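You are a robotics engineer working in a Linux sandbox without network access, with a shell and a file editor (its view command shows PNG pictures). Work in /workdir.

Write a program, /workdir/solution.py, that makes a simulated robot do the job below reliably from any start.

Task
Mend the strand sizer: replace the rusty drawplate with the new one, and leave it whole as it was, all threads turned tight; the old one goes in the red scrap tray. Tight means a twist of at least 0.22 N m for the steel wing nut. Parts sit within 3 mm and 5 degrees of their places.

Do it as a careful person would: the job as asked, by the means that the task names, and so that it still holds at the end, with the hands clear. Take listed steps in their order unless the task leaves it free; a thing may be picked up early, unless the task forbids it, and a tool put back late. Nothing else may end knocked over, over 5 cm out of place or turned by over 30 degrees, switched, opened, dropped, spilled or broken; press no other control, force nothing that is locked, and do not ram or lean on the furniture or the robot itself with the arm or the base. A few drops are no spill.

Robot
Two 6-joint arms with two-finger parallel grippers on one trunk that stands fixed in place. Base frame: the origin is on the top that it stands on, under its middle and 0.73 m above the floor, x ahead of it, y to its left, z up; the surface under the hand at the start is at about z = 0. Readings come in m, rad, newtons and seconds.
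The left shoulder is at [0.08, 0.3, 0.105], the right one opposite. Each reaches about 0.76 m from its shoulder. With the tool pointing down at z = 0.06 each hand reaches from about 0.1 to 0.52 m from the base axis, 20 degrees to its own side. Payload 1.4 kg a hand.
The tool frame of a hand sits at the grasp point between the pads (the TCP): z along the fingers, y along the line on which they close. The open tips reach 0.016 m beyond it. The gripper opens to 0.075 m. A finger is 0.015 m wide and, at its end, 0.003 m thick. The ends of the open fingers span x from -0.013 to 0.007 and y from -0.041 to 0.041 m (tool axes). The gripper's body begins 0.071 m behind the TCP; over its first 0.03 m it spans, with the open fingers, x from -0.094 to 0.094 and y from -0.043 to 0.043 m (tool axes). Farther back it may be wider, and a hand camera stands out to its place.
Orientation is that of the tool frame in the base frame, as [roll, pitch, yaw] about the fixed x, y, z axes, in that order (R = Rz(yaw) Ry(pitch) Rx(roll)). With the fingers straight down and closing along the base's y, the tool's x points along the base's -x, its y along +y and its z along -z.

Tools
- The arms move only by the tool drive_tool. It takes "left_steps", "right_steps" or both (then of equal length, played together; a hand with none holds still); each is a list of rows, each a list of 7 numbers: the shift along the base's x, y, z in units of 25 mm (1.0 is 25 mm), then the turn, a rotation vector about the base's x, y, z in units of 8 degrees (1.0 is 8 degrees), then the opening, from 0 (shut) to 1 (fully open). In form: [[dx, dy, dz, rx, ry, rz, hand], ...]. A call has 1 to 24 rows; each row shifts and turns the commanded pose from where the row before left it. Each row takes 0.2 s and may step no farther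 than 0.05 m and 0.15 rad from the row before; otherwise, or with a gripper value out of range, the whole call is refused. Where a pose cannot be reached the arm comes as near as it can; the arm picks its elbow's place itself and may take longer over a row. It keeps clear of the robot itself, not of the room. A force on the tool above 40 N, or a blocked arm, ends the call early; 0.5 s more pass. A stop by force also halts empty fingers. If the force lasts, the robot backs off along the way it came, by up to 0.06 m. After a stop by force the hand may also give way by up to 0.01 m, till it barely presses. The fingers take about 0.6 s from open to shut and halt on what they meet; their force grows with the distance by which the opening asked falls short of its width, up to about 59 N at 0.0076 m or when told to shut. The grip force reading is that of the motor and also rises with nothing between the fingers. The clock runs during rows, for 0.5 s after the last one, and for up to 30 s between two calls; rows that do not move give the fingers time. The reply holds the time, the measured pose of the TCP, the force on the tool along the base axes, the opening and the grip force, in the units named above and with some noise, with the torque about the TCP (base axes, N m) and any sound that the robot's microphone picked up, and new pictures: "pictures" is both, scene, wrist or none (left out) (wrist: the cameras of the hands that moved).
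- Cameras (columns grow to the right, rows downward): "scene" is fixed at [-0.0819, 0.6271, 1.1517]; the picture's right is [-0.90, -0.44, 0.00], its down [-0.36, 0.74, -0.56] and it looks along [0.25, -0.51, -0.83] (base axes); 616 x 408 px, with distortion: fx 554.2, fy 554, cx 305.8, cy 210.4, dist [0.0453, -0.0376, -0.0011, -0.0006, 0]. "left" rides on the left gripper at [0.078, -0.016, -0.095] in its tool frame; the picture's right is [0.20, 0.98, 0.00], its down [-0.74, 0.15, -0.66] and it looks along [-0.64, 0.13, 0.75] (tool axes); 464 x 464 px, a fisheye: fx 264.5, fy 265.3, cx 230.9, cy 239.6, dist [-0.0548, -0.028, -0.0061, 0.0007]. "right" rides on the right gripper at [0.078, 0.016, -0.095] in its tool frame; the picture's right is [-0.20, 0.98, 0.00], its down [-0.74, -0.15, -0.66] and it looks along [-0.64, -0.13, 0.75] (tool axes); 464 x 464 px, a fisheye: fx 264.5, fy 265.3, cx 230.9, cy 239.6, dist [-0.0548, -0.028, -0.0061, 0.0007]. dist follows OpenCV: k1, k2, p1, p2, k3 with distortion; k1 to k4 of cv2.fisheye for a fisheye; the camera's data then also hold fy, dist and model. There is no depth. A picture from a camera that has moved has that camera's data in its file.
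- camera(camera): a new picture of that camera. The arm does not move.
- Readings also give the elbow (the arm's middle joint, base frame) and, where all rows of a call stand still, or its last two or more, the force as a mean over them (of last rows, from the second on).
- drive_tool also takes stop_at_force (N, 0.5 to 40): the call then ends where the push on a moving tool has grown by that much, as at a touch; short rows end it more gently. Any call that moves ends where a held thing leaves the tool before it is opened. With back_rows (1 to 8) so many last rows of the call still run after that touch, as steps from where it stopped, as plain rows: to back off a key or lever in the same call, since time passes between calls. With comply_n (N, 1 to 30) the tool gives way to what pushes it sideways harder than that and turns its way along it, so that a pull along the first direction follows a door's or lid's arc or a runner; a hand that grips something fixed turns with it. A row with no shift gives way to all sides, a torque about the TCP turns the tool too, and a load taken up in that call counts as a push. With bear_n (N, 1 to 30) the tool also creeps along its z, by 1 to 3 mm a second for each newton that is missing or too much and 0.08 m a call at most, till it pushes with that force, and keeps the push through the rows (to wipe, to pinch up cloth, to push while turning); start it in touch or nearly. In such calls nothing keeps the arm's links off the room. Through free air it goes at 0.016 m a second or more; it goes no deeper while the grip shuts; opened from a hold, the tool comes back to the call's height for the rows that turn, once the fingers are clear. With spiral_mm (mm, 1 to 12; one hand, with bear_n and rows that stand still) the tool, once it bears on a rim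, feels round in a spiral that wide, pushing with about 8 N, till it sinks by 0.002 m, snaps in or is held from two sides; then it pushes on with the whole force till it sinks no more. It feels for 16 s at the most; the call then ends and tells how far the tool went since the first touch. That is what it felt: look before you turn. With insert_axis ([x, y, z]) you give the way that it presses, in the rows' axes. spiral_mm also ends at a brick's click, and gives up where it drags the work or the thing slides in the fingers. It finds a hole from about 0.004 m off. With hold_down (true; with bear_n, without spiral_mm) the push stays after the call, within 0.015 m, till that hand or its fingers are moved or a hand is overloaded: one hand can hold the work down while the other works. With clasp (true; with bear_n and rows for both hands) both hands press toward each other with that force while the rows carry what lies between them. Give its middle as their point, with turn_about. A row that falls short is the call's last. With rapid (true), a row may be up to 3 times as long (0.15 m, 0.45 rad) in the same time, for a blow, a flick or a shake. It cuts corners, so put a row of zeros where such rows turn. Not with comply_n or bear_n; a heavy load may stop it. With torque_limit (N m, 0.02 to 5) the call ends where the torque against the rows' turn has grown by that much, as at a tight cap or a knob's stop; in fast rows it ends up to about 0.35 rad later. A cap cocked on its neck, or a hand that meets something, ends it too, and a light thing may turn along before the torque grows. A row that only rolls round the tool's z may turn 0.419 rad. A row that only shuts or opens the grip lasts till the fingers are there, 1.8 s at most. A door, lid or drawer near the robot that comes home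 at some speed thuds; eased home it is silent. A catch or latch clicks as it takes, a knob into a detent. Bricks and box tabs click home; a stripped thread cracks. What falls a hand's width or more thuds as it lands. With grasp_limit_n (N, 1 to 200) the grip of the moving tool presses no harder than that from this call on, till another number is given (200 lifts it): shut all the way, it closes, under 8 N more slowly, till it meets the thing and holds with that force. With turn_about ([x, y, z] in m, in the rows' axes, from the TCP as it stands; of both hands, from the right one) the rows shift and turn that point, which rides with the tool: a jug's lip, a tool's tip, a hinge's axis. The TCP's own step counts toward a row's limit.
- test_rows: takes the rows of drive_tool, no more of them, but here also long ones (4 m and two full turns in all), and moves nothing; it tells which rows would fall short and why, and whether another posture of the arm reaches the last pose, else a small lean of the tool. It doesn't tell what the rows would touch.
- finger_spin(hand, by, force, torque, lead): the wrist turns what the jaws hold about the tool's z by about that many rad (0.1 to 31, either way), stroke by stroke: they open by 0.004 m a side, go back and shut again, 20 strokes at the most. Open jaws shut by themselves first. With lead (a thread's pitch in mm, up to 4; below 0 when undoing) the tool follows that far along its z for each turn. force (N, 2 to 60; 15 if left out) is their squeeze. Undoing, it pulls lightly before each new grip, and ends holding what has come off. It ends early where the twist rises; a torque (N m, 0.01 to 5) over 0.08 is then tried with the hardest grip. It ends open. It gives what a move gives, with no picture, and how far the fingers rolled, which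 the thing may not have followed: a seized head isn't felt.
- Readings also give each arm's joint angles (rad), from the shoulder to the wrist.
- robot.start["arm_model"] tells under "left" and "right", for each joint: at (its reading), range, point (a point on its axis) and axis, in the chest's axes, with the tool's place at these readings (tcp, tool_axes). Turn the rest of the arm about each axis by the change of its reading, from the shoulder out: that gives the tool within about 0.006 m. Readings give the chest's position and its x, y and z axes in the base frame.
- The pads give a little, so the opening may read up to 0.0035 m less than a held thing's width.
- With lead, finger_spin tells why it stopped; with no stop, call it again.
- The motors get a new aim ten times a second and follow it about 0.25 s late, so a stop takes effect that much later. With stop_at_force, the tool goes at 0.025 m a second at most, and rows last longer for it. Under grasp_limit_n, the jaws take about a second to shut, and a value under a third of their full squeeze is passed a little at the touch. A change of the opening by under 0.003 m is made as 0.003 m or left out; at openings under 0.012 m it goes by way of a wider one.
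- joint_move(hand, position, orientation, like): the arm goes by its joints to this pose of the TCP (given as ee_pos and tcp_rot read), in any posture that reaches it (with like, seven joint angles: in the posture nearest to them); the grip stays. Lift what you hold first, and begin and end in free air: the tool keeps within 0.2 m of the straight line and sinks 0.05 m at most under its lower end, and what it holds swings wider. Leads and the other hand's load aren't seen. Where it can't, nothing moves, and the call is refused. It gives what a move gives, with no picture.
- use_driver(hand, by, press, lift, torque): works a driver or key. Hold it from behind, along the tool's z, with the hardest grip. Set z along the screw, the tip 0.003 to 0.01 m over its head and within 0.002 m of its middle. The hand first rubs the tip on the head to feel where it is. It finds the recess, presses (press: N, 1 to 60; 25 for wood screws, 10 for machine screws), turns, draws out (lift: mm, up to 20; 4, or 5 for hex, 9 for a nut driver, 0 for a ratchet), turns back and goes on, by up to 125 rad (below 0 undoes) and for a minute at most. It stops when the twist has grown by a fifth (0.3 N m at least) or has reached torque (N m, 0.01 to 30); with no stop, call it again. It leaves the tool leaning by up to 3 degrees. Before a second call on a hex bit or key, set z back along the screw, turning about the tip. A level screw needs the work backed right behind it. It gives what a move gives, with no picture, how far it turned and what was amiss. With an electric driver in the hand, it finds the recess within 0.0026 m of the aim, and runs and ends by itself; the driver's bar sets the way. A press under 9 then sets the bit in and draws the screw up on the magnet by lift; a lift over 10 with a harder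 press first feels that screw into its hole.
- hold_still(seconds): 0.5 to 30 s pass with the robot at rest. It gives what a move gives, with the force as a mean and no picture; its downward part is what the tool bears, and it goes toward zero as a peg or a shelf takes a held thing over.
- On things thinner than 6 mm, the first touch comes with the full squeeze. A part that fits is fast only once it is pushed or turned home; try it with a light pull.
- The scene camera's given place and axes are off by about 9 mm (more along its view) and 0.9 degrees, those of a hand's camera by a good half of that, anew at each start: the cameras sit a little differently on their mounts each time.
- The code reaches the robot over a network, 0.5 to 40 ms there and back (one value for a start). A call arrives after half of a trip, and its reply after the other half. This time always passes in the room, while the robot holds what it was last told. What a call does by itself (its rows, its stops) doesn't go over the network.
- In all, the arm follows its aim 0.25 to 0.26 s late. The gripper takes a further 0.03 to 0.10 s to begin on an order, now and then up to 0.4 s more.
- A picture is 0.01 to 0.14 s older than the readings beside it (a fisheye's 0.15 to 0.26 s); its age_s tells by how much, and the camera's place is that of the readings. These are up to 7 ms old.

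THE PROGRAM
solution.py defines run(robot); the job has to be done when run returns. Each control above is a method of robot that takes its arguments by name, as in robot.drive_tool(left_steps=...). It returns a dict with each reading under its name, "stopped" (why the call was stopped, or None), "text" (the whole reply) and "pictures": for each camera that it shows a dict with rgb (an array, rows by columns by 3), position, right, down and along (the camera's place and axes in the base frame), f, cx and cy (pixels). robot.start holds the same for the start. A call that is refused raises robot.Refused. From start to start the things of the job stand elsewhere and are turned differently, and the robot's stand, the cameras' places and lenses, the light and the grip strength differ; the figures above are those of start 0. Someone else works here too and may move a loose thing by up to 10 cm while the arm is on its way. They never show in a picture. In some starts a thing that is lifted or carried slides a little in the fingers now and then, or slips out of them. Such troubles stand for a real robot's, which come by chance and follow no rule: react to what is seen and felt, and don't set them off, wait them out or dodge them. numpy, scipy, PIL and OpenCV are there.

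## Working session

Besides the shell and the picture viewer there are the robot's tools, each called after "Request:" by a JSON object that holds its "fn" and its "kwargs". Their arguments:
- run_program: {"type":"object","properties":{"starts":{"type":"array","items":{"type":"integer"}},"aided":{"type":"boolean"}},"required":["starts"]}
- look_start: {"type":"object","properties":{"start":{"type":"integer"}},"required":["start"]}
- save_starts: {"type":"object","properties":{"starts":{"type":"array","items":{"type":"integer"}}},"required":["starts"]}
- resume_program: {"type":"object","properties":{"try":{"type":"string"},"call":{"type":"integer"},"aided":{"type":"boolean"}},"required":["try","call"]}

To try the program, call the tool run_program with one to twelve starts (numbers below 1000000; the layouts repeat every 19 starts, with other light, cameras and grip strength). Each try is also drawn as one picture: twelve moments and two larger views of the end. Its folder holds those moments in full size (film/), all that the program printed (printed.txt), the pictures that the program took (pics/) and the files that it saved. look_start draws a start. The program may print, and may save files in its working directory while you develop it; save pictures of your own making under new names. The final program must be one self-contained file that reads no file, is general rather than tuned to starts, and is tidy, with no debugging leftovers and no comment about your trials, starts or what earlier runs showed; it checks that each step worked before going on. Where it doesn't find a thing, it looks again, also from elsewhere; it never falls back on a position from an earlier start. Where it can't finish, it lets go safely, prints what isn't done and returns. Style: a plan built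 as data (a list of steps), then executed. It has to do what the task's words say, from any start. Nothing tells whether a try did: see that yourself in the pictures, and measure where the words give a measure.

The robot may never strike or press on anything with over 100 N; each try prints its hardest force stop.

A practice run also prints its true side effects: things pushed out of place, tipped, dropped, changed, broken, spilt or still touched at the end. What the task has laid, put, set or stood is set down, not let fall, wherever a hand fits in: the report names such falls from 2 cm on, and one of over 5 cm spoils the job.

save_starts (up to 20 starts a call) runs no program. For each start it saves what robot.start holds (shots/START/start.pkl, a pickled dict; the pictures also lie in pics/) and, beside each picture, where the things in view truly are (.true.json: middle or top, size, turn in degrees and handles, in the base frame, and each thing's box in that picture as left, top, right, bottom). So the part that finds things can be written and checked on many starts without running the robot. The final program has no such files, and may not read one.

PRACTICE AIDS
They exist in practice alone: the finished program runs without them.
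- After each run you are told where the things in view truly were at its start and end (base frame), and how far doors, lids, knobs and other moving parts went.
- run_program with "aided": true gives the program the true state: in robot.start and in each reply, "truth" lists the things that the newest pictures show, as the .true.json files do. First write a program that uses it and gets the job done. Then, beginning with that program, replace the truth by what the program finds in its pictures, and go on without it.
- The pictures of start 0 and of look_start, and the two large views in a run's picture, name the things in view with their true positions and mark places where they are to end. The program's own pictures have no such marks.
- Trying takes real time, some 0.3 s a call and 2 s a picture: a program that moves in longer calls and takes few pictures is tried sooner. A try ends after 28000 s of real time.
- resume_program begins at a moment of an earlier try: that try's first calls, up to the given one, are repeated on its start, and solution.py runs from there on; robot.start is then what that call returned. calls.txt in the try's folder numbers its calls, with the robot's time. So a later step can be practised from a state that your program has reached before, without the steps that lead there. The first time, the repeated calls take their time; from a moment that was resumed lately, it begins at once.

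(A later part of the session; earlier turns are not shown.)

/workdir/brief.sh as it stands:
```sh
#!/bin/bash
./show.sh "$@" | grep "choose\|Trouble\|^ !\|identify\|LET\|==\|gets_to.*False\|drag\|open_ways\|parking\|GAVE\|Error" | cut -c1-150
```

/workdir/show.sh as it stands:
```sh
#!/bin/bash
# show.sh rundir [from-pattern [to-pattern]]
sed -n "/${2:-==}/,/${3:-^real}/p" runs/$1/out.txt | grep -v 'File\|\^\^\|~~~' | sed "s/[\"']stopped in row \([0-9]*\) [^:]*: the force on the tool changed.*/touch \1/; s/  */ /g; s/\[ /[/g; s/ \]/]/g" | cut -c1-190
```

```bash
cd /workdir && cat src/head.txt src/a_geom.py src/e_arm.py
```

```text
"""Mend the strand sizer: swap its rusty drawplate for the new one, and put the old one in the scrap tray.

The job is the list PLAN at the end of this file. Things are found by fitting simple solids to the edges in the
hand cameras' pictures. The sizer serves as a landmark, from which each arm learns how far off its readings are.
"""
from contextlib import suppress
from copy import copy
from itertools import chain, product

import cv2
import numpy as np
from scipy.spatial import ConvexHull
from scipy.spatial.transform import Rotation

MM = 0.001
DEG = np.pi / 180
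EX, EY, EZ = np.eye(3)


# ---------------------------------------------------------------- rigid motions

def rot(vector):
    return Rotation.from_rotvec(np.array(vector, float)).as_matrix()


def rotvec(matrix):
    return Rotation.from_matrix(matrix[:3, :3]).as_rotvec()


def pose(at=(0, 0, 0), turn=None):
    out = np.eye(4)
    out[:3, 3] = at
    if turn is not None:
        out[:3, :3] = turn[:3, :3]
    return out


def inv(frame):
    return pose(-frame[:3, :3].T @ frame[:3, 3], frame[:3, :3].T)


def carry(frame, points):
    return np.asarray(points, float) @ frame[:3, :3].T + frame[:3, 3]


def motion(six):
    """The rigid motion of a shift and a rotation vector."""
    return pose(six[:3], rot(six[3:]))


def six_of(frame):
    return np.r_[frame[:3, 3], rotvec(frame)]


def apart(one, other, lever):
    """How far two poses are from each other, with 1 rad counted as `lever`."""
    return np.linalg.norm(six_of(inv(one) @ other) * np.repeat([1, lever], 3))


def spin(angle):
    return pose(turn=rot(EZ * angle))


def shifted(frame, by):
    return pose(frame[:3, 3] + by, frame)


def unit(vector):
    return vector / (np.linalg.norm(vector, axis=-1, keepdims=True) + 1e-12)


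def wrap(angle, period=2 * np.pi):
    return (angle + period / 2) % period - period / 2


def slant(frame):
    """The angle between a frame's z and the vertical."""
    return np.arccos(min(abs(frame[2, 2]), 1))


def tipping(place):
    """The angle by which a frame's z has turned away from pointing up."""
    return np.arccos(place[2, 2].clip(-1, 1))


def upright(place):
    """A pose turned the shortest way till its z points up."""
    return pose(place[:3, 3], rot(unit(np.cross(place[:3, 2], EZ)) * tipping(place)) @ place[:3, :3])


def levelled(tool):
    """A tool pose turned about its own x till the fingers close along a level line."""
    return tool @ pose(turn=rot(EX * np.arctan2(tool[2, 1], -tool[2, 2])))


def heading(vector):
    return np.arctan2(vector[1], vector[0])


def tilt(lean, toward):
    """The turn that makes downward fingers lean toward a heading."""
    return rot(lean * np.array([np.sin(toward), -np.cos(toward), 0]))


def downward(at, yaw, lean=0.0, toward=0.0):
    """A tool pose with the fingers down and the camera looking along `yaw`; the fingers may lean."""
    return pose(at, tilt(lean, toward) @ rot(EZ * yaw) @ np.diag([-1.0, 1, -1]))
from d_things import *  # dev


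# ---------------------------------------------------------------- the arms

MOST_ROLL = 150 * DEG


class Trouble(Exception):
    """A step did not come out as it should."""


class OutOfReach(Trouble):
    """An arm fell short of a pose, so as not to meet the robot."""


class Chain:
    """The joints of one arm, as the robot describes them."""

    USED = [0, 1, 3, 4, 5, 6]

    def __init__(self, model, chest):
        self.zero, self.range = (np.array(model[key])[self.USED] for key in ("at", "range"))
        self.points = carry(chest, np.array(model["point"])[self.USED])
        self.axes = unit(np.array(model["axis"])[self.USED] @ chest[:3, :3].T)
        self.tool = chest @ pose(model["tcp"], Rotation.from_matrix(np.transpose(model["tool_axes"])).as_matrix())

    def forward(self, angles):
        """The tool's pose, and how it moves with each joint."""
        frame, axes, points = np.eye(4), [], []
        for turn, axis, point in zip(rot(self.axes * (angles - self.zero)[:, None]), self.axes, self.points):
            axes.append(frame[:3, :3] @ axis)
            points.append(carry(frame, point))
            frame = frame @ pose(point - turn @ point, turn)
        frame = frame @ self.tool
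        return frame, np.hstack([np.cross(axes, frame[:3, 3] - points), axes]).T

    def inverse(self, goal, angles):
        for _ in range(40):
            frame, rates = self.forward(angles)
            miss = np.r_[goal[:3, 3] - frame[:3, 3], rotvec(goal[:3, :3] @ frame[:3, :3].T)]
            if abs(miss).max() < 2e-5:
                return angles
            step = np.linalg.solve(rates.T @ rates + 1e-6 * np.eye(6), rates.T @ miss)
            angles = angles + step * min(1, 0.4 / abs(step).max())
        return None

    def leeway(self, angles):
        return -1.0 if angles is None else min((angles - self.range[:, 0]).min(), (self.range[:, 1] - angles).min())


class Arm:
    """One arm. It learns from its pictures how its true pose in the sizer's frame differs from its readings."""

    STAND, OFFSET, SAG, MOUNT, PLAY = slice(0, 6), slice(6, 12), slice(12, 15), slice(15, 21), slice(21, 27)
    PLAY_SIZE = np.array([0.15, 0.12, 0.2, 0.3, 0.3, 0.3]) * DEG

    def __init__(self, robot, side):
        start = robot.start
        self.robot, self.side, self.stand = robot, side, pose()
        self.chain = Chain(start["arm_model"][side], pose(start["chest position"], np.transpose(start["chest axes"])))
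        self.state = np.zeros(27)
        self.state[self.SAG] = 0.0, 0.09, 0.0
        self.doubt = np.diag(np.r_[np.zeros(6), np.full(6, 2 * DEG), np.full(3, 0.05), np.full(3, 4.5 * MM),
                                   np.full(3, 0.35 * DEG), self.PLAY_SIZE] ** 2)
        self.angles = np.array(start[side + "_joint angles"])[Chain.USED]
        self.take(start)
        self.aim, self.grip = self.reading, 1.0
        self.load, self.grasp, self.held, self.resting, self.missed = None, None, None, False, []
        self.mount = inv(self.reading) @ View(start["pictures"][side]).read

    # ---- where the hand is

    def anchor(self, sizer, doubt):
        """From now on, reckon in the frame of the sizer, which has about this pose in the base frame."""
        self.stand = inv(sizer)
        self.doubt[self.STAND, self.STAND] = doubt

    def take(self, reply):
        """Note the readings of a reply."""
        side = self.side
        self.reply = reply
        self.reading = pose(reply[side + "_ee_pos"], Rotation.from_euler("xyz", reply[side + "_tcp_rot"]).as_matrix())
        self.gap = reply[side + "_finger_gap"]
        self.force = self.stand[:3, :3] @ reply[side + "_wrist_force"]
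        self.torque = self.stand[:3, :3] @ reply[side + "_ft_torque"]
        rough = np.array(reply[side + "_joint angles"])[Chain.USED]
        exact = self.chain.inverse(self.reading, rough)
        angles = rough if exact is None else exact
        kept = np.ones(27)
        kept[self.PLAY] = np.exp(-abs(angles - self.angles) / 0.25 - 0.02)
        self.state, self.doubt = kept * self.state, np.outer(kept, kept) * self.doubt
        self.doubt[self.PLAY, self.PLAY] += np.diag((1 - kept[self.PLAY] ** 2) * self.PLAY_SIZE ** 2)
        self.angles = angles

    def bend(self, state, angles):
        """How far the joints truly are from their readings."""
        levers = -self.chain.forward(angles)[1][2, 1:4]
        return state[self.OFFSET] + state[self.PLAY] + np.r_[0, state[self.SAG] * (levers - 0.15), 0, 0]

    def tool_at(self, state, angles):
        return motion(state[self.STAND]) @ self.stand @ self.chain.forward(angles + self.bend(state, angles))[0]

    def camera_at(self, state):
        return self.tool_at(state, self.angles) @ motion(state[self.MOUNT]) @ self.mount

    def hand_at(self, state):
        """The tool's pose in the camera's frame."""
        return inv(motion(state[self.MOUNT]) @ self.mount)

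    tool = property(lambda self: self.tool_at(self.state, self.angles))
    camera = property(lambda self: self.camera_at(self.state))
    hand = property(lambda self: self.hand_at(self.state))
    shoulder = property(lambda self: carry(motion(self.state[self.STAND]) @ self.stand, self.chain.points[0]))

    def rates(self, predict, state):
        back = inv(predict(state))
        return np.column_stack([six_of(back @ predict(state + d)) for d in np.eye(27) * 1e-5]) / 1e-5

    def expect(self, predict):
        """A pose that follows from the state, and its doubt."""
        rates = self.rates(predict, self.state)
        return predict(self.state), rates @ self.doubt @ rates.T + spread(0.1 * MM, 0.03 * DEG)

    def learn(self, predict, fit):
        """Correct the state by a pose that was measured in a picture."""
        noise = np.linalg.inv(fit.info + np.linalg.inv(spread(0.1, 1.0))) + spread(0.1 * MM, 0.03 * DEG)
        state = self.state
        for _ in range(3):
            rates = self.rates(predict, state)
            gain = self.doubt @ rates.T @ np.linalg.inv(rates @ self.doubt @ rates.T + noise)
            state = self.state + gain @ (six_of(inv(predict(state)) @ fit.place) + rates @ (state - self.state))
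        doubt = self.doubt - gain @ rates @ self.doubt
        self.state, self.doubt = state, (doubt + doubt.T) / 2

    # ---- moving

    def azimuth(self, point):
        return heading(np.asarray(point) - self.shoulder)

    def polar(self, tool):
        """A tool pose as azimuth and radius round the shoulder, roll, and the two parts of its lean."""
        azimuth, lean = self.azimuth(tool[:3, 3]), np.cross(-EZ, tool[:3, 2])
        lean = unit(lean) * slant(tool)
        roll = wrap(heading(rot(-lean) @ -tool[:3, 0]) - azimuth)
        return np.array([azimuth, np.linalg.norm((tool[:3, 3] - self.shoulder)[:2]), roll, *lean[:2]])

    def at_polar(self, height, azimuth, radius, roll=0.0, *lean):
        at = np.r_[self.shoulder[:2] + radius * np.array([np.cos(azimuth), np.sin(azimuth)]), height]
        return pose(at, rot([*(lean or (0, 0)), 0]) @ downward(at, azimuth + roll)[:3, :3])

    def drawn_in(self, height, azimuth, roll):
        """A pose close to the shoulder; azimuth and roll count toward the robot's middle."""
        inward = 1 if self.side == "right" else -1
        return self.at_polar(height, heading(self.stand[:3, 0]) + inward * azimuth, 0.2, inward * roll)

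    def solve(self, goal):
        """The joint readings at which the tool truly has this pose, or None."""
        azimuth, _, roll = self.polar(goal)[:3]
        seed = np.array([(azimuth - heading(self.stand[:3, 0])) * np.sign(self.chain.axes[0, 2]), 0.1, 1.7, 1.2,
                         np.pi / 2, roll * np.sign(self.chain.axes[5, 2])])
        true = self.chain.inverse(inv(motion(self.state[self.STAND]) @ self.stand) @ goal, seed)
        return None if true is None else true - self.bend(self.state, true - self.bend(self.state, true))

    def eased(self, goal):
        """A pose, leaning outward no more than it takes to reach it, and the joint readings for it."""
        lean, (outward, radius, roll) = 0.0, self.polar(goal)[:3]
        while lean < 30 * DEG and abs(roll) < MOST_ROLL and radius < 0.6:
            leaning = pose(goal[:3, 3], tilt(lean, outward) @ goal[:3, :3])
            angles = self.solve(leaning)
            lack = 0.02 - self.chain.leeway(angles)
            if lack <= 0:
                return leaning, angles
            lean += min(0.45 * lack + 0.1 * DEG, 6 * DEG)
        raise Trouble(f"the {self.side} arm does not reach a pose")

    def strain(self, goal):
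        """The lean that the arm would have to add to reach a pose. It counts more if the wrist is rolled near its
        end, or if the arm has fallen short of a pose close by."""
        try:
            leaning, angles = self.eased(goal)
        except Trouble:
            return np.inf
        missed = sum(max(0, 1 - apart(pose([*goal[:2, 3], miss[2, 3]], goal), miss, 0.08) / 0.06) for miss in self.missed)
        return np.linalg.norm(rotvec(leaning @ inv(goal))) + 0.3 * max(0, abs(angles[5]) + 0.15 - self.chain.range[5, 1]) + missed

    def aim_for(self, goal):
        return self.chain.forward(self.eased(goal)[1])[0]

    def drive(self, aims, grips=None, **options):
        """Play commanded poses, one a row. Tells why the call stopped, or None."""
        grips = grips or [self.grip] * len(aims)
        for first in range(0, len(aims), 24):
            rows, at = [], self.aim
            for aim, grip in zip(aims[first:first + 24], grips[first:]):
                step = np.r_[aim[:3, 3] - at[:3, 3], rotvec(aim @ inv(at))].round(4)  # the robot takes no finer steps
                at = pose(at[:3, 3] + step[:3], rot(step[3:]) @ at[:3, :3])
                rows.append([*(step[:3] / 0.025), *(step[3:] / (8 * DEG)), float(grip)])
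            self.take(self.robot.drive_tool(**{self.side + "_steps": rows}, **options))
            stopped, short = self.reply["stopped"], "out of reach" in self.reply["text"]
            self.grip, self.aim = rows[-1][6], self.reading if stopped or short else at
            if self.load and self.gap < max(self.grasp.width - 5.5 * MM, 0.7 * MM):
                lost, self.load = self.load, None
                lost.fell, lost.last_place = True, self.tool @ self.held
                raise Trouble(f"the {lost.name} has slipped out of the fingers")
            if stopped:
                return stopped
            if short:
                self.missed.append(self.tool @ inv(self.reading) @ aims[-1])
                raise OutOfReach(f"the {self.side} arm would meet the robot")
        return None

    @staticmethod
    def line(start, end, stride):
        """Commanded poses on the straight way between two. A mere roll may go in longer rows."""
        shift, turn = end[:3, 3] - start[:3, 3], rotvec(end @ inv(start))
        way, angle = np.linalg.norm(shift), np.linalg.norm(turn)
        off_axis = np.linalg.norm(np.cross(turn, start[:3, 2]))
        count = min(max(way / stride, angle / 0.145), max(way / (1.3 * MM), angle / 0.41, off_axis / (2 * DEG)))
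        count = max(1, int(np.ceil(count)))
        return [pose(start[:3, 3] + shift * t, rot(turn * t) @ start[:3, :3]) for t in np.arange(1, count + 1) / count]

    def way(self, start, goals, stride=0.035):
        aims = [start]
        for goal in goals:
            aims += self.line(aims[-1], self.aim_for(goal), stride)
        return aims[1:]

    def move(self, *goals, stride=0.035, **options):
        return self.drive(self.way(self.aim, goals, stride), **options)

    def creep(self, goal, stride=0.01, **options):
        """A short move that allows for how far the soft joints now trail their command."""
        lag = (self.aim[:3, 3] - self.reading[:3, 3]).clip(-3 * MM, 3 * MM)
        twist = rotvec(self.aim @ inv(self.reading)).clip(-DEG, DEG)
        aim = self.aim_for(goal)
        return self.drive(self.line(self.aim, pose(aim[:3, 3] + lag, rot(twist) @ aim[:3, :3]), stride), **options)

    def arrive(self):
        """In free air the tool ends close to its command. If not, it is held up, or a stop has changed the command."""
        astray = apart(self.aim, self.reading, 0.1)
        held_up = astray > 8 * MM and np.linalg.norm(self.force) > 4
        if held_up:
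            self.relax()
        if astray > 5 * MM:
            self.aim = self.reading
        self.unhindered(held_up and "something holds it up")

    def settle(self, goal, within=0.7 * MM):
        for _ in range(5):
            if apart(self.eased(goal)[0], self.tool, 0.06) < within:
                return
            self.unhindered(self.creep(goal))

    def unhindered(self, stopped):
        if stopped:
            raise Trouble(f"the {self.side} arm was stopped: {stopped}")

    def relax(self):
        """Take the command back to where the tool is, so that it presses on nothing."""
        self.drive(self.line(self.aim, self.reading, 0.01))

    def open(self, *gaps, **options):
        return self.drive([self.aim] * len(gaps), [np.clip(gap / 0.075, 0, 1) for gap in gaps], **options)

    def picture(self):
        return View(self.robot.camera(camera=self.side)["pictures"][self.side])
```

```bash
cd /workdir && ./brief.sh 035_start138 "== 8" | head -60; echo -----; ./brief.sh 035_start153 "== 4" | head -80; cat tmp/mock.py
```

```text
== 8 put_on clamp bar call 299 t=545.9 real 1962
 choose #299 t=545.9 clamp bar left [0. 0. 19.5] w 34/55 makeshift 0.00 lean 0 roll -18
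LET GO clamp bar row 2
 ! 313 ['heard: thud']
Trouble: the clamp bar has slipped out of the fingers
 identify #330 t=596.3 clamp bar near [-113.29 -1.6 0.] True merit 1.67 [-115.73 2.14 0.03] tilt 0
 choose #330 t=596.3 clamp bar left [0. 0. 19.5] w 34/55 makeshift 0.00 lean 0 roll 6
 ! 355 [touch 4
 ! 369 [touch 6
 ! 383 [touch 5
 ! 397 [touch 5
Trouble: the clamp bar does not go in
 ! 405 ['left hand out of reach, approached as far as the arm can: row 1 (row 1: joint 4 at its end (1 i']
Trouble: the left arm would meet the robot
 ! 406 ['left hand out of reach, approached as far as the arm can: row 1 (row 1: joint 4 at its end (1 i']
Trouble: the left arm would meet the robot
 ! 407 ['left hand out of reach, approached as far as the arm can: row 1 (row 1: joint 4 at its end (1 i']
Trouble: the left arm would meet the robot
 ! 412 ['left hand out of reach, approached as far as the arm can: row 1 (row 1: joint 4 at its end (1 i']
Trouble: the left arm would meet the robot
 parking #413 t=682.1 clamp bar [-100. -0. 0. 0. 0. 0.]
 ! 414 ['left hand out of reach, approached as far as the arm can: row 1 (row 1: joint 4 at its end (1 i']
Trouble: the left arm would meet the robot
 ! 416 ['left hand out of reach, approached as far as the arm can: row 1 (row 1: joint 4 at its end (1 i']
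Trouble: the left arm would meet the robot
 ! 417 ['left hand out of reach, approached as far as the arm can: row 1 (row 1: joint 4 at its end (1 i']
Trouble: the left arm would meet the robot
 parking #417 t=686.5 clamp bar [-150. -40. 0. 0. 0. 15.]
 ! 418 ['left hand out of reach, approached as far as the arm can: row 1 (row 1: joint 4 at its end (1 i']
Trouble: the left arm would meet the robot
 ! 419 ['left hand out of reach, approached as far as the arm can: row 1 (row 1: joint 4 at its end (1 i']
Trouble: the left arm would meet the robot
 ! 420 ['left hand out of reach, approached as far as the arm can: row 1 (row 1: joint 4 at its end (1 i']
Trouble: the left arm would meet the robot
GAVE UP
 parking #420 t=690.1 clamp bar [-170. 100. 0. 0. 0. 75.]
 ! 421 ['left hand out of reach, approached as far as the arm can: row 1 (row 1: joint 4 at its end (1 i']
Trouble: the left arm would meet the robot
 parking #421 t=692.3 clamp bar [-180. -100. 0. 0. 0. 90.]
 ! 422 ['left hand out of reach, approached as far as the arm can: row 1 (row 1: joint 4 at its end (1 i']
Trouble: the left arm would meet the robot
 parking #422 t=695.2 clamp bar [150. 160. 0. 0. 0. 15.]
 ! 423 ['left hand out of reach, approached as far as the arm can: row 5 (row 5: joint 4 at its end (1 i']
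Trouble: the left arm would meet the robot
 ! 424 ['left hand out of reach, approached as far as the arm can: row 2 (row 2: joint 4 at its end (1 i']
Trouble: the left arm would meet the robot
 ! 425 ['left hand out of reach, approached as far as the arm can: row 1 (row 1: joint 4 at its end (1 i']
Trouble: the left arm would meet the robot
 ! 426 ['left hand out of reach, approached as far as the arm can: row 1 (row 1: joint 4 at its end (1 i']
Trouble: the left arm would meet the robot
 parking #427 t=701.8 clamp bar [150. 320. 0. -0. -0. -180.]
 ! 434 [touch 6
-----
== 4 take_off right collar call 179 t=342.6 real 1304
 choose #179 t=342.6 right collar right [0. 0. 18.5] w 21/42 makeshift 0.00 lean 0 roll 43
 choose #192 t=365.6 clamp bar right [0. 0. 19.5] w 34/55 makeshift 0.00 lean 0 roll 33
 parking #192 t=365.6 clamp bar [-100. -0. 0. 0. 0. 0.]
 parking #192 t=365.6 right collar [70. -180. 0. 0. 0. -30.]
LET GO right collar row 3
 ! 194 ['heard: thud']
Trouble: the right collar has slipped out of the fingers
Trouble: the right collar is nowhere to be seen
Trouble: the right collar is nowhere to be seen
Trouble: the right collar is nowhere to be seen
Trouble: the right collar is nowhere to be seen
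Trouble: the right collar is nowhere to be seen
Trouble: the right collar is nowhere to be seen
Trouble: the right collar is nowhere to be seen
Trouble: the right collar is nowhere to be seen
Trouble: the right collar is nowhere to be seen
Trouble: the right collar is nowhere to be seen
Trouble: the right collar is nowhere to be seen
GAVE UP
"""kinematic dry runs of the put-on steps with a part displaced"""
import sys,io,glob,contextlib;sys.path.insert(0,'/workdir')
import dev
from dev import *
class Dummy:
    start={};Refused=KeyError
dev.G['R']=None
LOG=[]
def drive(a,aims,grips=None,**k):
    job=a.job
    for i,aim in enumerate(aims):
        q=a.chain.inverse(aim,a.angles)
        if q is None or a.chain.leeway(q)<0: LOG.append('UNREACH');continue
        if abs(q-a.angles).max()>.7: LOG.append('JUMP')
        a.angles=q;a.aim=a.reading=aim
        if grips: a.grip=grips[i];a.gap=max(a.grip*.075,getattr(a,'floor',0))
        if a.load and not a.load.thin and k.get('stop_at_force') and a.load.lowest(a.tool@a.held)<0: return 'force'
    a.force=np.zeros(3)
Arm.drive=drive
def grip(arm,part,grasp): arm.gap=grasp.width;arm.grip=0
Handler.grip=staticmethod(grip)
Bench.look=lambda s,arm,**k:None
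Bench.follow=lambda s,v,t:True
Bench.seated=lambda s,*a:True
_ch=Handler.choose
def choose(s,part,*p):
    r=_ch(s,part,*p)
    if not part.mounted: LOG.append(r and f'{r[0].side[0]}{r[1].makeshift:.1f}/{np.degrees(r[0].strain(part.place@r[1].tool)):.0f}/r{r[0].polar(part.place@r[1].tool)[1]:.2f}/{np.degrees(r[0].polar(part.place@r[1].tool)[2]):.0f}')
    return r
Handler.choose=choose
_pk=Handler.parking
def parking(s,arm,part,*a):
    r=_pk(s,arm,part,*a)
    if arm.load is part: LOG.append(f'park{(r[:2,3]*1000).round().astype(int).tolist()}')
    return r
Handler.parking=parking
def fresh(d,i):
    job,R=dev.load(f'{d}/ck{i}.pkl',Dummy())
    for a in job.arms: a.job=job;a.aim=a.reading
    return job
if __name__=='__main__':
    rng=np.random.default_rng(int(sys.argv[1]))
    for d in sys.argv[2:]:
        for i in (8,9,10,11,12):
            if not os.path.exists(f'{d}/ck{i}.pkl'): continue
            for rep in range(3):
                job=fresh(d,i);b=job.bench;part=b.parts[PLAN[i][1]];P=part.place;part.place=None
                for _ in range(200):
                    Q=shifted(P,carry(spin(rng.uniform(0,7)),EX*rng.uniform(.05,.1)))@spin(rng.uniform(-.5,.5))
                    pts=carry(Q,part.points)
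                    if b.clearance(pts)>.008 and carry(inv(b.robot.place),pts)[:,0].min()>-.02: break
                part.place=Q;LOG.clear();t0=time.time();res='ok'
                try:
                    arm=job.take(part,job.freed(part),*[part.home]*(i<11));job.insert(arm,*[STROKE_END]*(i>10))
                    res=f'ok {arm.side[0]} lean {np.degrees(slant(arm.tool)):.0f} tilt {np.degrees(slant(arm.tool@arm.held)):.0f} roll {np.degrees(arm.polar(arm.tool)[2]):.0f}'
                except Trouble as e: res='TROUBLE '+str(e)
                print(d[-7:],i,(Q[:2,3]*1000).round(),LOG,res,f'{time.time()-t0:.0f}s',flush=True)
```

```bash
cd /workdir && ./show.sh 035_start138 "== 8" | sed -n 30,175p
```

```text
 look 326 left tool [-163.62 89.01 138.02] located True jump [-1.06 2.26 -1.1 0.66 0.27 0.05]
 go #327 t=593.6 tool [-112.86 -23.15 137.4] roll -1 lag [0.6 -0.7 -0.5] F [-0.2 0.3 -0.9] Tz -0.03 gap 74.9
 look 328 left tool [-112.96 -23.82 136.44] located True jump [-0.1 -0.67 -0.96 -0.02 0.03 -0.08]
 go #329 t=596.3 tool [-99.25 -7.85 136.2] roll 57 lag [0.3 -0.1 -1.1] F [0.93 -2.49 0.3] Tz -0.01 gap 74.9
 look 330 left tool [-98.9 -7.27 136.13] located True jump [0.36 0.58 -0.08 0.11 -0.09 -0.38]
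 oddities #330 t=596.3 view 326 5873@[-117. -2. 0.]
 oddities #330 t=596.3 view 328 6387@[-113. -2. 0.] 260@[-358. -120. 0.]
 oddities #330 t=596.3 view 330 6667@[-111. 0. 0.]
 identify #330 t=596.3 clamp bar near [-113.29 -1.6 0.] True merit 1.67 [-115.73 2.14 0.03] tilt 0
 choose #330 t=596.3 clamp bar left [0. 0. 19.5] w 34/55 makeshift 0.00 lean 0 roll 6
 go #332 t=613.7 tool [-116.55 1.06 41.39] roll 6 lag [-0.9 -0.9 -0.2] F [0.02 -1.2 1.1] Tz 0.06 gap 74.9
 look 334 left tool [-116.74 1.52 40.93] located True jump [-0.19 0.16 -0.05 0.04 0.02 -0.]
 follow #334 t=614.7 clamp bar True [-117.5 1.96 0.98 -0. 0. 20.7]
 settle #334 t=614.7 miss 1.8 tool [-116.74 1.52 40.93] roll 6 lag [-0.9 -0.6 -0.7] F [-0.18 -1.1 1.] Tz -0.01 gap 55.1
 look 336 left tool [-117.15 1.82 22.36] located True jump [-0.1 0.23 -0.13 0.05 0.02 0.01]
 follow #336 t=616.5 clamp bar True [-117.79 2.17 0.82 -0. -0. 20.76]
 settle #337 t=617.7 miss 0.8 tool [-118.06 2.77 20.58] roll 6 lag [-0.8 -0.3 -0.5] F [-0.62 1.09 0.1] Tz -0.02 gap 55.1
 grip #338 t=618.9 tool [-117.99 2.75 20.65] roll 6 lag [-0.7 -0.3 -0.4] F [-0.4 -0.01 -0.2] Tz 0.00 gap 33.1
 look 340 left tool [-116.83 1.74 45.37] located True jump [-0.02 -0.42 -0. -0.09 0. -0.01]
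 felt True held [-0.58 0.03 19.79] change [0.11 0.09 0.04 0.05 -0.19 0.01] at [-116.57 1.24 25.58 -0. -0.13 20.76]
 truth [('clamp bar', -115, 1, 33, -69.0, 180)]
 lift #340 t=620.5 tool [-116.83 1.74 45.37] roll 6 lag [0.5 -0.8 -1.8] F [-0.6 0.19 -1.3] Tz 0.00 gap 33.1
 go #342 t=624.1 tool [-0.61 -0.65 153.15] roll -33 lag [-0.7 -1.4 -1.6] F [-0.03 2. -2.] Tz 0.02 gap 33.1
 look 343 left tool [0.26 -0.17 153.09] located True jump [0.87 0.48 -0.06 0.03 -0.1 0.26]
 felt 1 held [-1.01 -0.12 21.74] change [-0.15 -0.42 -1.94 -1.94 -0.55 -0.33] at [0.24 -1.23 131.35 -2.17 -0.82 0.14]
 truth [('clamp bar', 0, -1, 139, -89.0, 179)]
 settle #348 t=629.1 miss 12.1 tool [4.97 -10.14 150.69] roll -33 lag [7.7 -13.5 -4.3] F [-0.18 -1.3 -0.4] Tz 0.01 gap 33.1
 look 349 left tool [6.51 -10.52 150.63] located True jump [1.53 -0.38 -0.06 -0.1 -0.3 0.11]
 felt True held [-0.98 -0.08 21.76] change [0.05 0.03 -0.03 0.31 -0.04 0.12] at [6.74 -11.74 128.88 -2.36 -1.42 0.24]
 truth [('clamp bar', 6, -11, 136, -89.0, 178)]
 settle #354 t=633.5 miss 9.6 tool [3.3 -8.4 149.14] roll -34 lag [6. -11.9 -3.3] F [1.11 -0.98 -0.1] Tz 0.03 gap 33.1
 ! 355 [touch 4
 lower #355 t=634.8 above 3.3 tool [2.34 -5.48 146.13] roll -34 lag [0. 0. 0.] F [-0.21 0.9 -0.1] Tz -0.00 gap 33.1
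 look 357 left tool [7.32 -13.68 154.69] located True jump [-0.45 0.19 -0.45 0.1 0.11 0.02]
 felt True held [-0.9 -0.01 21.8] change [0.07 0.08 -0.03 0.27 -0.03 -0.08] at [7.74 -15.18 132.94 -3.02 -1.77 -0.3]
 truth [('clamp bar', 7, -15, 141, -90.0, 177)]
 settle #362 t=640.5 miss 11.1 tool [4.32 -9.5 152.04] roll -33 lag [7.1 -13. -2.9] F [-0.83 1.99 -1.4] Tz 0.02 gap 33.1
 look 363 left tool [4.6 -10.23 152.17] located True jump [0.28 -0.72 0.12 -0.16 -0.09 -0.08]
 felt True held [-0.88 0.03 21.84] change [0.03 0.02 -0.04 0.22 -0.09 0.07] at [4.83 -11.52 130.35 -2.32 -1.25 0.14]
 truth [('clamp bar', 4, -11, 138, -90.0, 178)]
 settle #368 t=644.7 miss 11.0 tool [4.74 -9.33 149.63] roll -34 lag [7.6 -12.8 -0.8] F [-0.21 0.8 -1.9] Tz 0.03 gap 33.1
 ! 369 [touch 6
 lower #369 t=646.5 above 3.6 tool [2.21 -3.98 146.5] roll -34 lag [0. 0. 0.] F [-1.2 -0.22 -1.2] Tz 0.03 gap 33.1
 look 371 left tool [6.2 -10.54 154.33] located True jump [-0.36 0.09 -0.3 0.06 0.07 0.04]
 felt True held [-0.87 0.09 21.89] change [0.06 0.02 -0.05 0.15 -0.03 0.04] at [6.53 -11.98 132.48 -2.57 -1.38 -0.12]
 truth [('clamp bar', 6, -12, 141, -90.0, 178)]
 settle #376 t=652.2 miss 11.4 tool [4.87 -7.98 152.32] roll -34 lag [7.8 -13. -1.4] F [-1.12 1.08 -1.5] Tz 0.02 gap 33.1
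 look 377 left tool [5.33 -8.43 152.43] located True jump [0.46 -0.45 0.11 -0.11 -0.12 0.02]
 felt True held [-0.85 0.15 21.93] change [0.06 0.02 -0.05 0.12 -0.06 0.06] at [5.48 -9.83 130.52 -2.39 -0.81 0.16]
 truth [('clamp bar', 5, -9, 139, -90.0, 178)]
 settle #382 t=656.7 miss 9.9 tool [3.45 -7.03 149.22] roll -33 lag [6.4 -12.1 -2.2] F [-0.29 -0.8 -1.7] Tz 0.03 gap 33.1
 ! 383 [touch 5
 lower #383 t=658.3 above 3.1 tool [1.41 -3.15 146.05] roll -33 lag [0. 0. 0.] F [-0.3 -0. -0.2] Tz 0.01 gap 33.1
 look 385 left tool [7.31 -11.85 154.7] located True jump [0.43 0.38 -0.17 0.1 -0.08 0.05]
 felt True held [-0.8 0.19 21.98] change [0.05 0.05 -0.05 0.1 -0.03 -0.03] at [7.76 -13.41 132.76 -2.83 -1.51 0.14]
 truth [('clamp bar', 7, -13, 141, -90.0, 177)]
 settle #390 t=663.6 miss 10.1 tool [3.74 -9.98 152.64] roll -34 lag [6.7 -12. -2.9] F [-2.01 0.97 -2.3] Tz -0.02 gap 33.1
 look 391 left tool [4.83 -9.94 152.62] located True jump [1.09 0.04 -0.02 -0.01 -0.21 0.13]
 felt True held [-0.79 0.25 22.02] change [0.05 0.01 -0.04 0.12 -0.05 0.07] at [5.14 -11.25 130.62 -2.11 -1.09 -0.19]
 truth [('clamp bar', 5, -10, 138, -90.0, 178)]
 settle #396 t=667.8 miss 13.0 tool [5.65 -12.37 149.38] roll -33 lag [8.7 -14.4 -1.] F [-0.02 1.4 -1.9] Tz -0.01 gap 33.1
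 ! 397 [touch 5
 lower #397 t=669.4 above 2.9 tool [3.49 -6.64 145.92] roll -33 lag [0. 0. 0.] F [-0.32 1.2 -0.3] Tz -0.01 gap 33.1
Trouble: the clamp bar does not go in
 go #402 t=673.9 tool [6. -9.69 155.03] roll -34 lag [0. 0. 0.] F [0.41 -0.89 -0.9] Tz 0.01 gap 33.1
 look 403 left tool [5.66 -10.66 155.32] located True jump [-0.34 -0.97 0.29 -0.24 0.03 -0.06]
 felt True held [-0.73 0.26 22.06] change [0.01 0.06 -0.04 0.22 -0.06 -0.04] at [6.05 -12.21 133.31 -2.64 -1.28 -0.04]
 truth [('clamp bar', 5, -11, 141, -90.0, 178)]
 ! 405 ['left hand out of reach, approached as far as the arm can: row 1 (row 1: joint 4 at its end (1 i']
Trouble: the left arm would meet the robot
 ! 406 ['left hand out of reach, approached as far as the arm can: row 1 (row 1: joint 4 at its end (1 i']
Trouble: the left arm would meet the robot
 ! 407 ['left hand out of reach, approached as far as the arm can: row 1 (row 1: joint 4 at its end (1 i']
Trouble: the left arm would meet the robot
 go #409 t=679.2 tool [1.52 -1.22 154.97] roll -34 lag [1.5 -1.9 -1.1] F [-1.62 1.38 -1.6] Tz 0.03 gap 33.1
 look 410 left tool [1.87 -1.32 155.07] located True jump [0.35 -0.1 0.09 -0.03 -0.08 -0.03]
 felt True held [-0.71 0.25 22.12] change [-0.01 0.02 -0.06 0.13 -0.05 0.] at [2.09 -2.41 132.96 -1.37 -0.95 0.01]
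 truth [('clamp bar', 1, -2, 141, -90.0, 179)]
 ! 412 ['left hand out of reach, approached as far as the arm can: row 1 (row 1: joint 4 at its end (1 i']
Trouble: the left arm would meet the robot
 parking #413 t=682.1 clamp bar [-100. -0. 0. 0. 0. 0.]
 ! 414 ['left hand out of reach, approached as far as the arm can: row 1 (row 1: joint 4 at its end (1 i']
Trouble: the left arm would meet the robot
 ! 416 ['left hand out of reach, approached as far as the arm can: row 1 (row 1: joint 4 at its end (1 i']
Trouble: the left arm would meet the robot
 ! 417 ['left hand out of reach, approached as far as the arm can: row 1 (row 1: joint 4 at its end (1 i']
Trouble: the left arm would meet the robot
 parking #417 t=686.5 clamp bar [-150. -40. 0. 0. 0. 15.]
 ! 418 ['left hand out of reach, approached as far as the arm can: row 1 (row 1: joint 4 at its end (1 i']
Trouble: the left arm would meet the robot
 ! 419 ['left hand out of reach, approached as far as the arm can: row 1 (row 1: joint 4 at its end (1 i']
Trouble: the left arm would meet the robot
 ! 420 ['left hand out of reach, approached as far as the arm can: row 1 (row 1: joint 4 at its end (1 i']
Trouble: the left arm would meet the robot
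GAVE UP
 parking #420 t=690.1 clamp bar [-170. 100. 0. 0. 0. 75.]
 ! 421 ['left hand out of reach, approached as far as the arm can: row 1 (row 1: joint 4 at its end (1 i']
Trouble: the left arm would meet the robot
 parking #421 t=692.3 clamp bar [-180. -100. 0. 0. 0. 90.]
 ! 422 ['left hand out of reach, approached as far as the arm can: row 1 (row 1: joint 4 at its end (1 i']
Trouble: the left arm would meet the robot
 parking #422 t=695.2 clamp bar [150. 160. 0. 0. 0. 15.]
 ! 423 ['left hand out of reach, approached as far as the arm can: row 5 (row 5: joint 4 at its end (1 i']
Trouble: the left arm would meet the robot
 ! 424 ['left hand out of reach, approached as far as the arm can: row 2 (row 2: joint 4 at its end (1 i']
Trouble: the left arm would meet the robot
 ! 425 ['left hand out of reach, approached as far as the arm can: row 1 (row 1: joint 4 at its end (1 i']
Trouble: the left arm would meet the robot
 ! 426 ['left hand out of reach, approached as far as the arm can: row 1 (row 1: joint 4 at its end (1 i']
Trouble: the left arm would meet the robot
 parking #427 t=701.8 clamp bar [150. 320. 0. -0. -0. -180.]
 go #430 t=710.8 tool [137.16 331.43 53.42] roll 83 lag [0. 0. 0.] F [0.8 0.21 -0.6] Tz 0.03 gap 33.1
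 look 431 left tool [137.16 331.43 53.42] located False jump [0. 0. 0. 0. 0. 0.]
 felt 1 held [-0.76 -0.23 22.99] change [-0.5 -0.04 -0.86 -1.09 -0.05 -0.3] at [138.57 330.51 30.48 -2.97 4.21 179.51]
 truth [('clamp bar', 140, 330, 39, 90.0, 175)]
 settle #432 t=713.1 miss 0.5 tool [148.98 319.66 38.04] roll 86 lag [-0.4 -0.1 0.1] F [-0.11 0.8 -0.7] Tz -0.01 gap 33.1
 ! 434 [touch 6
 lower #434 t=715.9 above 0.1 tool [148.49 319.48 23.06] roll 86 lag [0. 0. 0.] F [-1.3 -0.32 -0.] Tz 0.01 gap 33.1
 release #437 t=718.9 tool [149.15 319.2 40.54] roll 86 lag [0.9 -0.2 -1.7] F [1.2 0.32 -1.] Tz 0.03 gap 55.1
 look 438 left tool [149.15 319.2 40.54] located False jump [0. 0. 0. 0. 0. 0.]
 truth [('clamp bar', 151, 319, 8, 91.0, 180)]
 follow #438 t=718.9 clamp bar True [148.64 320.53 -1.52 -0. -0. -179.45]
 go #442 t=726.0 tool [3.25 329.83 165.19] roll 0 lag [1.2 0.5 -0.2] F [1.59 0.52 0.] Tz -0.01 gap 74.9
real 2424.926543235779 cpu 134.458476905
```

```bash
cd /workdir && ./show.sh 035_start153 "== 4" | sed -n 14,110p
```

```text
 choose #192 t=365.6 clamp bar right [0. 0. 19.5] w 34/55 makeshift 0.00 lean 0 roll 33
 parking #192 t=365.6 clamp bar [-100. -0. 0. 0. 0. 0.]
 parking #192 t=365.6 right collar [70. -180. 0. 0. 0. -30.]
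LET GO right collar row 3
 ! 194 ['heard: thud']
Trouble: the right collar has slipped out of the fingers
 go #198 t=379.7 tool [29.93 -172.66 116.99] roll -55 lag [1.6 0.8 0.9] F [1.01 1.09 0.4] Tz -0.03 gap 20.0
 look 200 right tool [29.33 -171.99 116.73] located True jump [-0.43 1.08 0.2 0.21 -0.12 -0.01]
 truth [('leaflet', 292, -18, 133, -108.0, 0), ('ss collar', 139, -205, 11, 157.0, 90)]
 go #201 t=383.6 tool [30.74 -151.05 115.35] roll -0 lag [1.3 1.5 -0.6] F [-0.01 -1. -0.5] Tz 0.03 gap 75.1
 look 202 right tool [30.94 -152.02 115.35] located True jump [0.21 -0.97 0. -0.06 0.01 -0.37]
 go #204 t=387.0 tool [60.1 -116.07 136.28] roll 56 lag [3.4 2.1 0.3] F [-0.7 0.01 -0.7] Tz -0.03 gap 75.1
 look 205 right tool [60.23 -116.61 136.1] located True jump [0.13 -0.53 -0.18 -0.06 0.01 -0.31]
 oddities #205 t=387.0 view 200 
 oddities #205 t=387.0 view 202 
 oddities #205 t=387.0 view 205 
 go #207 t=390.5 tool [-22.27 -115.65 182.19] roll 46 lag [3.3 0.8 -2.8] F [0.31 0.7 1.1] Tz 0.04 gap 75.1
 look 208 right tool [-22.63 -115.82 182.61] located True jump [-0.36 -0.17 0.42 -0.09 0.07 0.35]
 go #209 t=392.9 tool [-22.84 -114.46 183.66] roll -25 lag [2.7 2.1 -1.3] F [1.2 0.39 1.1] Tz 0.00 gap 75.1
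 look 210 right tool [-23.72 -113.69 183.44] located True jump [-0.89 0.76 -0.22 0.02 0.03 0.76]
 go #211 t=394.9 tool [-22.03 -115.81 184.69] roll -89 lag [2.6 0.8 -0.3] F [1.31 1.18 1.9] Tz 0.05 gap 75.1
 look 212 right tool [-21.94 -115.58 185.33] located True jump [0.09 0.23 0.64 0.02 -0.18 0.61]
 oddities #212 t=394.9 view 208 265@[-355. 16. 0.] 187@[-349. -22. 0.] 135@[-347. 37. 0.]
 oddities #212 t=394.9 view 210 
 oddities #212 t=394.9 view 212 
 go #214 t=399.4 tool [30.68 -291.76 166.05] roll -1 lag [2.3 1.8 1.2] F [0.2 0.1 0.4] Tz -0.00 gap 75.1
 go #216 t=404.6 tool [-43.48 193.95 185.4] roll -45 lag [0.6 1. 0.5] F [0.1 -0.4 0.3] Tz 0.00 gap 42.9
 look 217 left tool [-43.48 193.31 185.73] located True jump [0.01 -0.64 0.33 -0.19 -0.03 -0.05]
 go #218 t=406.8 tool [-43.1 193.74 185.31] roll 24 lag [1. 0.8 0.4] F [0.51 0.59 -1.2] Tz -0.00 gap 42.9
 look 219 left tool [-43.64 194.2 185.2] located True jump [-0.54 0.47 -0.11 0.14 0.03 -0.72]
 go #220 t=409.0 tool [-43.02 193.29 184.24] roll 90 lag [0.8 0.6 -0.8] F [0.59 -0.51 1.] Tz -0.01 gap 42.9
 look 221 left tool [-42.28 192.9 185.42] located True jump [0.74 -0.39 1.18 -0.17 -0.18 0.]
 oddities #221 t=409.0 view 217 291@[-365. 75. 0.] 227@[-361. 102. 0.] 208@[-377. 56. 0.]
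 oddities #221 t=409.0 view 219 
 oddities #221 t=409.0 view 221 
 go #223 t=413.6 tool [11.93 367.41 164.46] roll 0 lag [-1.5 -1.2 -0.5] F [0.1 -0.2 0.4] Tz 0.01 gap 42.9
 go #224 t=416.1 tool [19.88 -95.91 163.09] roll -56 lag [0.6 -0.6 -1.8] F [1.51 1.08 0.7] Tz -0.05 gap 75.1
 look 225 right tool [20.04 -95.38 163.17] located True jump [0.16 0.52 0.08 0.06 -0.1 -0.08]
 go #226 t=418.7 tool [16.02 -75.28 164.49] roll 0 lag [1.7 0.8 -0.4] F [-1.01 -0.69 -0.5] Tz -0.02 gap 75.1
 look 227 right tool [15.94 -75.77 164.05] located True jump [-0.08 -0.49 -0.44 -0.08 0.05 -0.5]
 go #228 t=421.3 tool [-4.12 -69.74 164.26] roll 56 lag [0.8 0.7 -0.8] F [0.91 1.09 0.2] Tz 0.02 gap 75.1
 look 229 right tool [-4.18 -70.02 164.13] located True jump [-0.06 -0.28 -0.14 0. -0. -0.52]
 oddities #229 t=421.3 view 225 
 oddities #229 t=421.3 view 227 
 oddities #229 t=421.3 view 229 132@[-348. -46. 0.]
 go #230 t=427.7 tool [30.44 -293.15 164.38] roll 1 lag [2. 0.4 -0.7] F [-0.49 0.41 -1.1] Tz 0.00 gap 75.1
 go #232 t=434.5 tool [-7.76 73.52 163.97] roll -57 lag [0.1 1.7 -0.8] F [0.11 0.8 0.] Tz -0.00 gap 42.9
 look 234 left tool [-7.16 72.93 163.84] located True jump [0.31 0.31 -0.44 0.06 0.02 0.13]
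 go #235 t=438.1 tool [11.93 74.66 163.71] roll -0 lag [0. 0.8 -1.3] F [-0.1 0. -0.4] Tz 0.01 gap 74.7
 look 236 left tool [11.13 74.3 163.48] located True jump [-0.8 -0.35 -0.23 0.08 0.02 -0.43]
 go #237 t=440.7 tool [20.54 92.79 164.09] roll 57 lag [0.2 0.4 -1.] F [1.88 -1.62 0.8] Tz -0.03 gap 74.7
 look 238 left tool [20.12 92.14 164.37] located True jump [-0.42 -0.65 0.28 -0.03 -0.07 -0.43]
 oddities #238 t=440.7 view 234 287@[-356. 85. 0.] 183@[-357. 66. 0.] 149@[-348. 104. 0.]
 oddities #238 t=440.7 view 236 
 oddities #238 t=440.7 view 238 
 go #239 t=445.2 tool [14.8 369.11 163.69] roll 1 lag [1.3 -0. -1.3] F [0.71 0.99 -0.1] Tz -0.01 gap 74.7
 go #241 t=449.0 tool [75.86 -124.58 184.74] roll -56 lag [0.6 1.2 -0.3] F [-1.92 -1.68 -0.8] Tz 0.02 gap 75.1
 look 242 right tool [74.79 -125.91 184.96] located True jump [-1.07 -1.32 0.22 -0.14 0.07 0.12]
 go #244 t=452.5 tool [76.05 -104.6 165.5] roll 0 lag [2.2 0.8 0.6] F [-0.2 0.3 0.3] Tz -0.01 gap 75.1
 look 245 right tool [76.53 -104.22 166.6] located True jump [0.48 0.38 1.1 0.25 -0.26 0.02]
 go #246 t=455.4 tool [102. -69.22 164.71] roll 57 lag [3.7 0.3 0.1] F [0.5 0.19 0.8] Tz -0.00 gap 75.1
 look 247 right tool [102.82 -69.86 164.1] located True jump [0.81 -0.64 -0.61 -0.05 0.02 -0.01]
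 oddities #247 t=455.4 view 242 
 oddities #247 t=455.4 view 245 
 oddities #247 t=455.4 view 247 
 go #248 t=461.8 tool [28.67 -291.49 163.66] roll -0 lag [1.3 0.9 -1.1] F [-1.1 0.21 -0.4] Tz 0.05 gap 75.1
 go #249 t=465.6 tool [94.92 72.76 162.58] roll -57 lag [-1.3 2.3 -2.3] F [-2.28 1.43 -0.9] Tz 0.01 gap 74.7
 look 250 left tool [94.56 72.81 162.51] located True jump [-0.36 0.05 -0.06 0. 0.08 0.15]
 go #251 t=468.3 tool [116.32 77.65 165.66] roll -0 lag [1. 0.7 0.6] F [1.48 -1.92 1.2] Tz -0.02 gap 74.7
 look 252 left tool [115.53 77.42 165.29] located True jump [-0.78 -0.22 -0.37 0.11 0.1 -0.25]
 go #253 t=470.9 tool [120. 96.92 164.48] roll 57 lag [0.6 0.3 -0.7] F [-0.11 -0.7 1.2] Tz 0.02 gap 74.7
 look 254 left tool [119.98 95.98 164.38] located True jump [-0.01 -0.94 -0.1 -0.04 -0.02 -0.06]
 oddities #254 t=470.9 view 250 
 oddities #254 t=470.9 view 252 
 oddities #254 t=470.9 view 254 
 go #255 t=475.6 tool [15.49 369.47 164.67] roll 0 lag [1.4 0.3 -0.5] F [1.12 1.39 0.8] Tz 0.01 gap 74.7
 oddities #256 t=475.6 view 256 
Trouble: the right collar is nowhere to be seen
 go #258 t=478.8 tool [30.24 -171.55 117.36] roll -55 lag [2. 1.7 1.4] F [0.99 -1.11 1.3] Tz -0.02 gap 75.1
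 look 259 right tool [30.15 -170.62 117.78] located True jump [-0.08 0.93 0.42 0.15 -0.03 0.05]
 go #260 t=481.6 tool [31.33 -153.05 116.13] roll 0 lag [2. 0.4 0.3] F [0.19 -0.7 -0.] Tz -0.03 gap 75.1
 look 261 right tool [31.79 -154.15 116.] located True jump [0.47 -1.1 -0.13 -0.06 -0. -0.44]
 go #263 t=485.3 tool [59.68 -117.98 136.3] roll 57 lag [2.9 0.9 0.4] F [1.12 1.39 0.6] Tz -0.05 gap 75.1
 look 264 right tool [60.27 -118.55 136.22] located True jump [0.59 -0.57 -0.08 -0.04 -0.07 -0.38]
 oddities #264 t=485.3 view 259 
 oddities #264 t=485.3 view 261 
 oddities #264 t=485.3 view 264 
 go #266 t=489.0 tool [-22.57 -114.82 184.97] roll 46 lag [3.6 0.9 0.] F [0.81 0.69 0.4] Tz 0.02 gap 75.1
 look 267 right tool [-22.96 -115.02 185.25] located True jump [-0.4 -0.2 0.27 -0.1 0.08 0.33]
 go #268 t=491.3 tool [-23.54 -114.97 184.91] roll -25 lag [2.4 0.8 0.] F [1.21 0.98 0.6] Tz 0.02 gap 75.1
 look 269 right tool [-24.4 -114.47 184.68] located True jump [-0.86 0.5 -0.22 -0.03 0.02 1.12]
 go #270 t=493.4 tool [-22.34 -114.75 185.5] roll -90 lag [2.6 1.1 0.4] F [0.11 0.9 0.2] Tz 0.02 gap 75.1
 look 271 right tool [-22.6 -114.6 185.88] located True jump [-0.26 0.16 0.38 -0.03 -0.15 0.83]
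 oddities #271 t=493.4 view 267 279@[-357. 15. 0.] 209@[-350. -28. 0.] 174@[-349. 38. 0.]
 oddities #271 t=493.4 view 269 
 oddities #271 t=493.4 view 271 
 go #273 t=498.1 tool [29.3 -292.29 167.04] roll -0 lag [1.6 0.5 2.2] F [1.29 -0.62 1.3] Tz -0.02 gap 75.1
```

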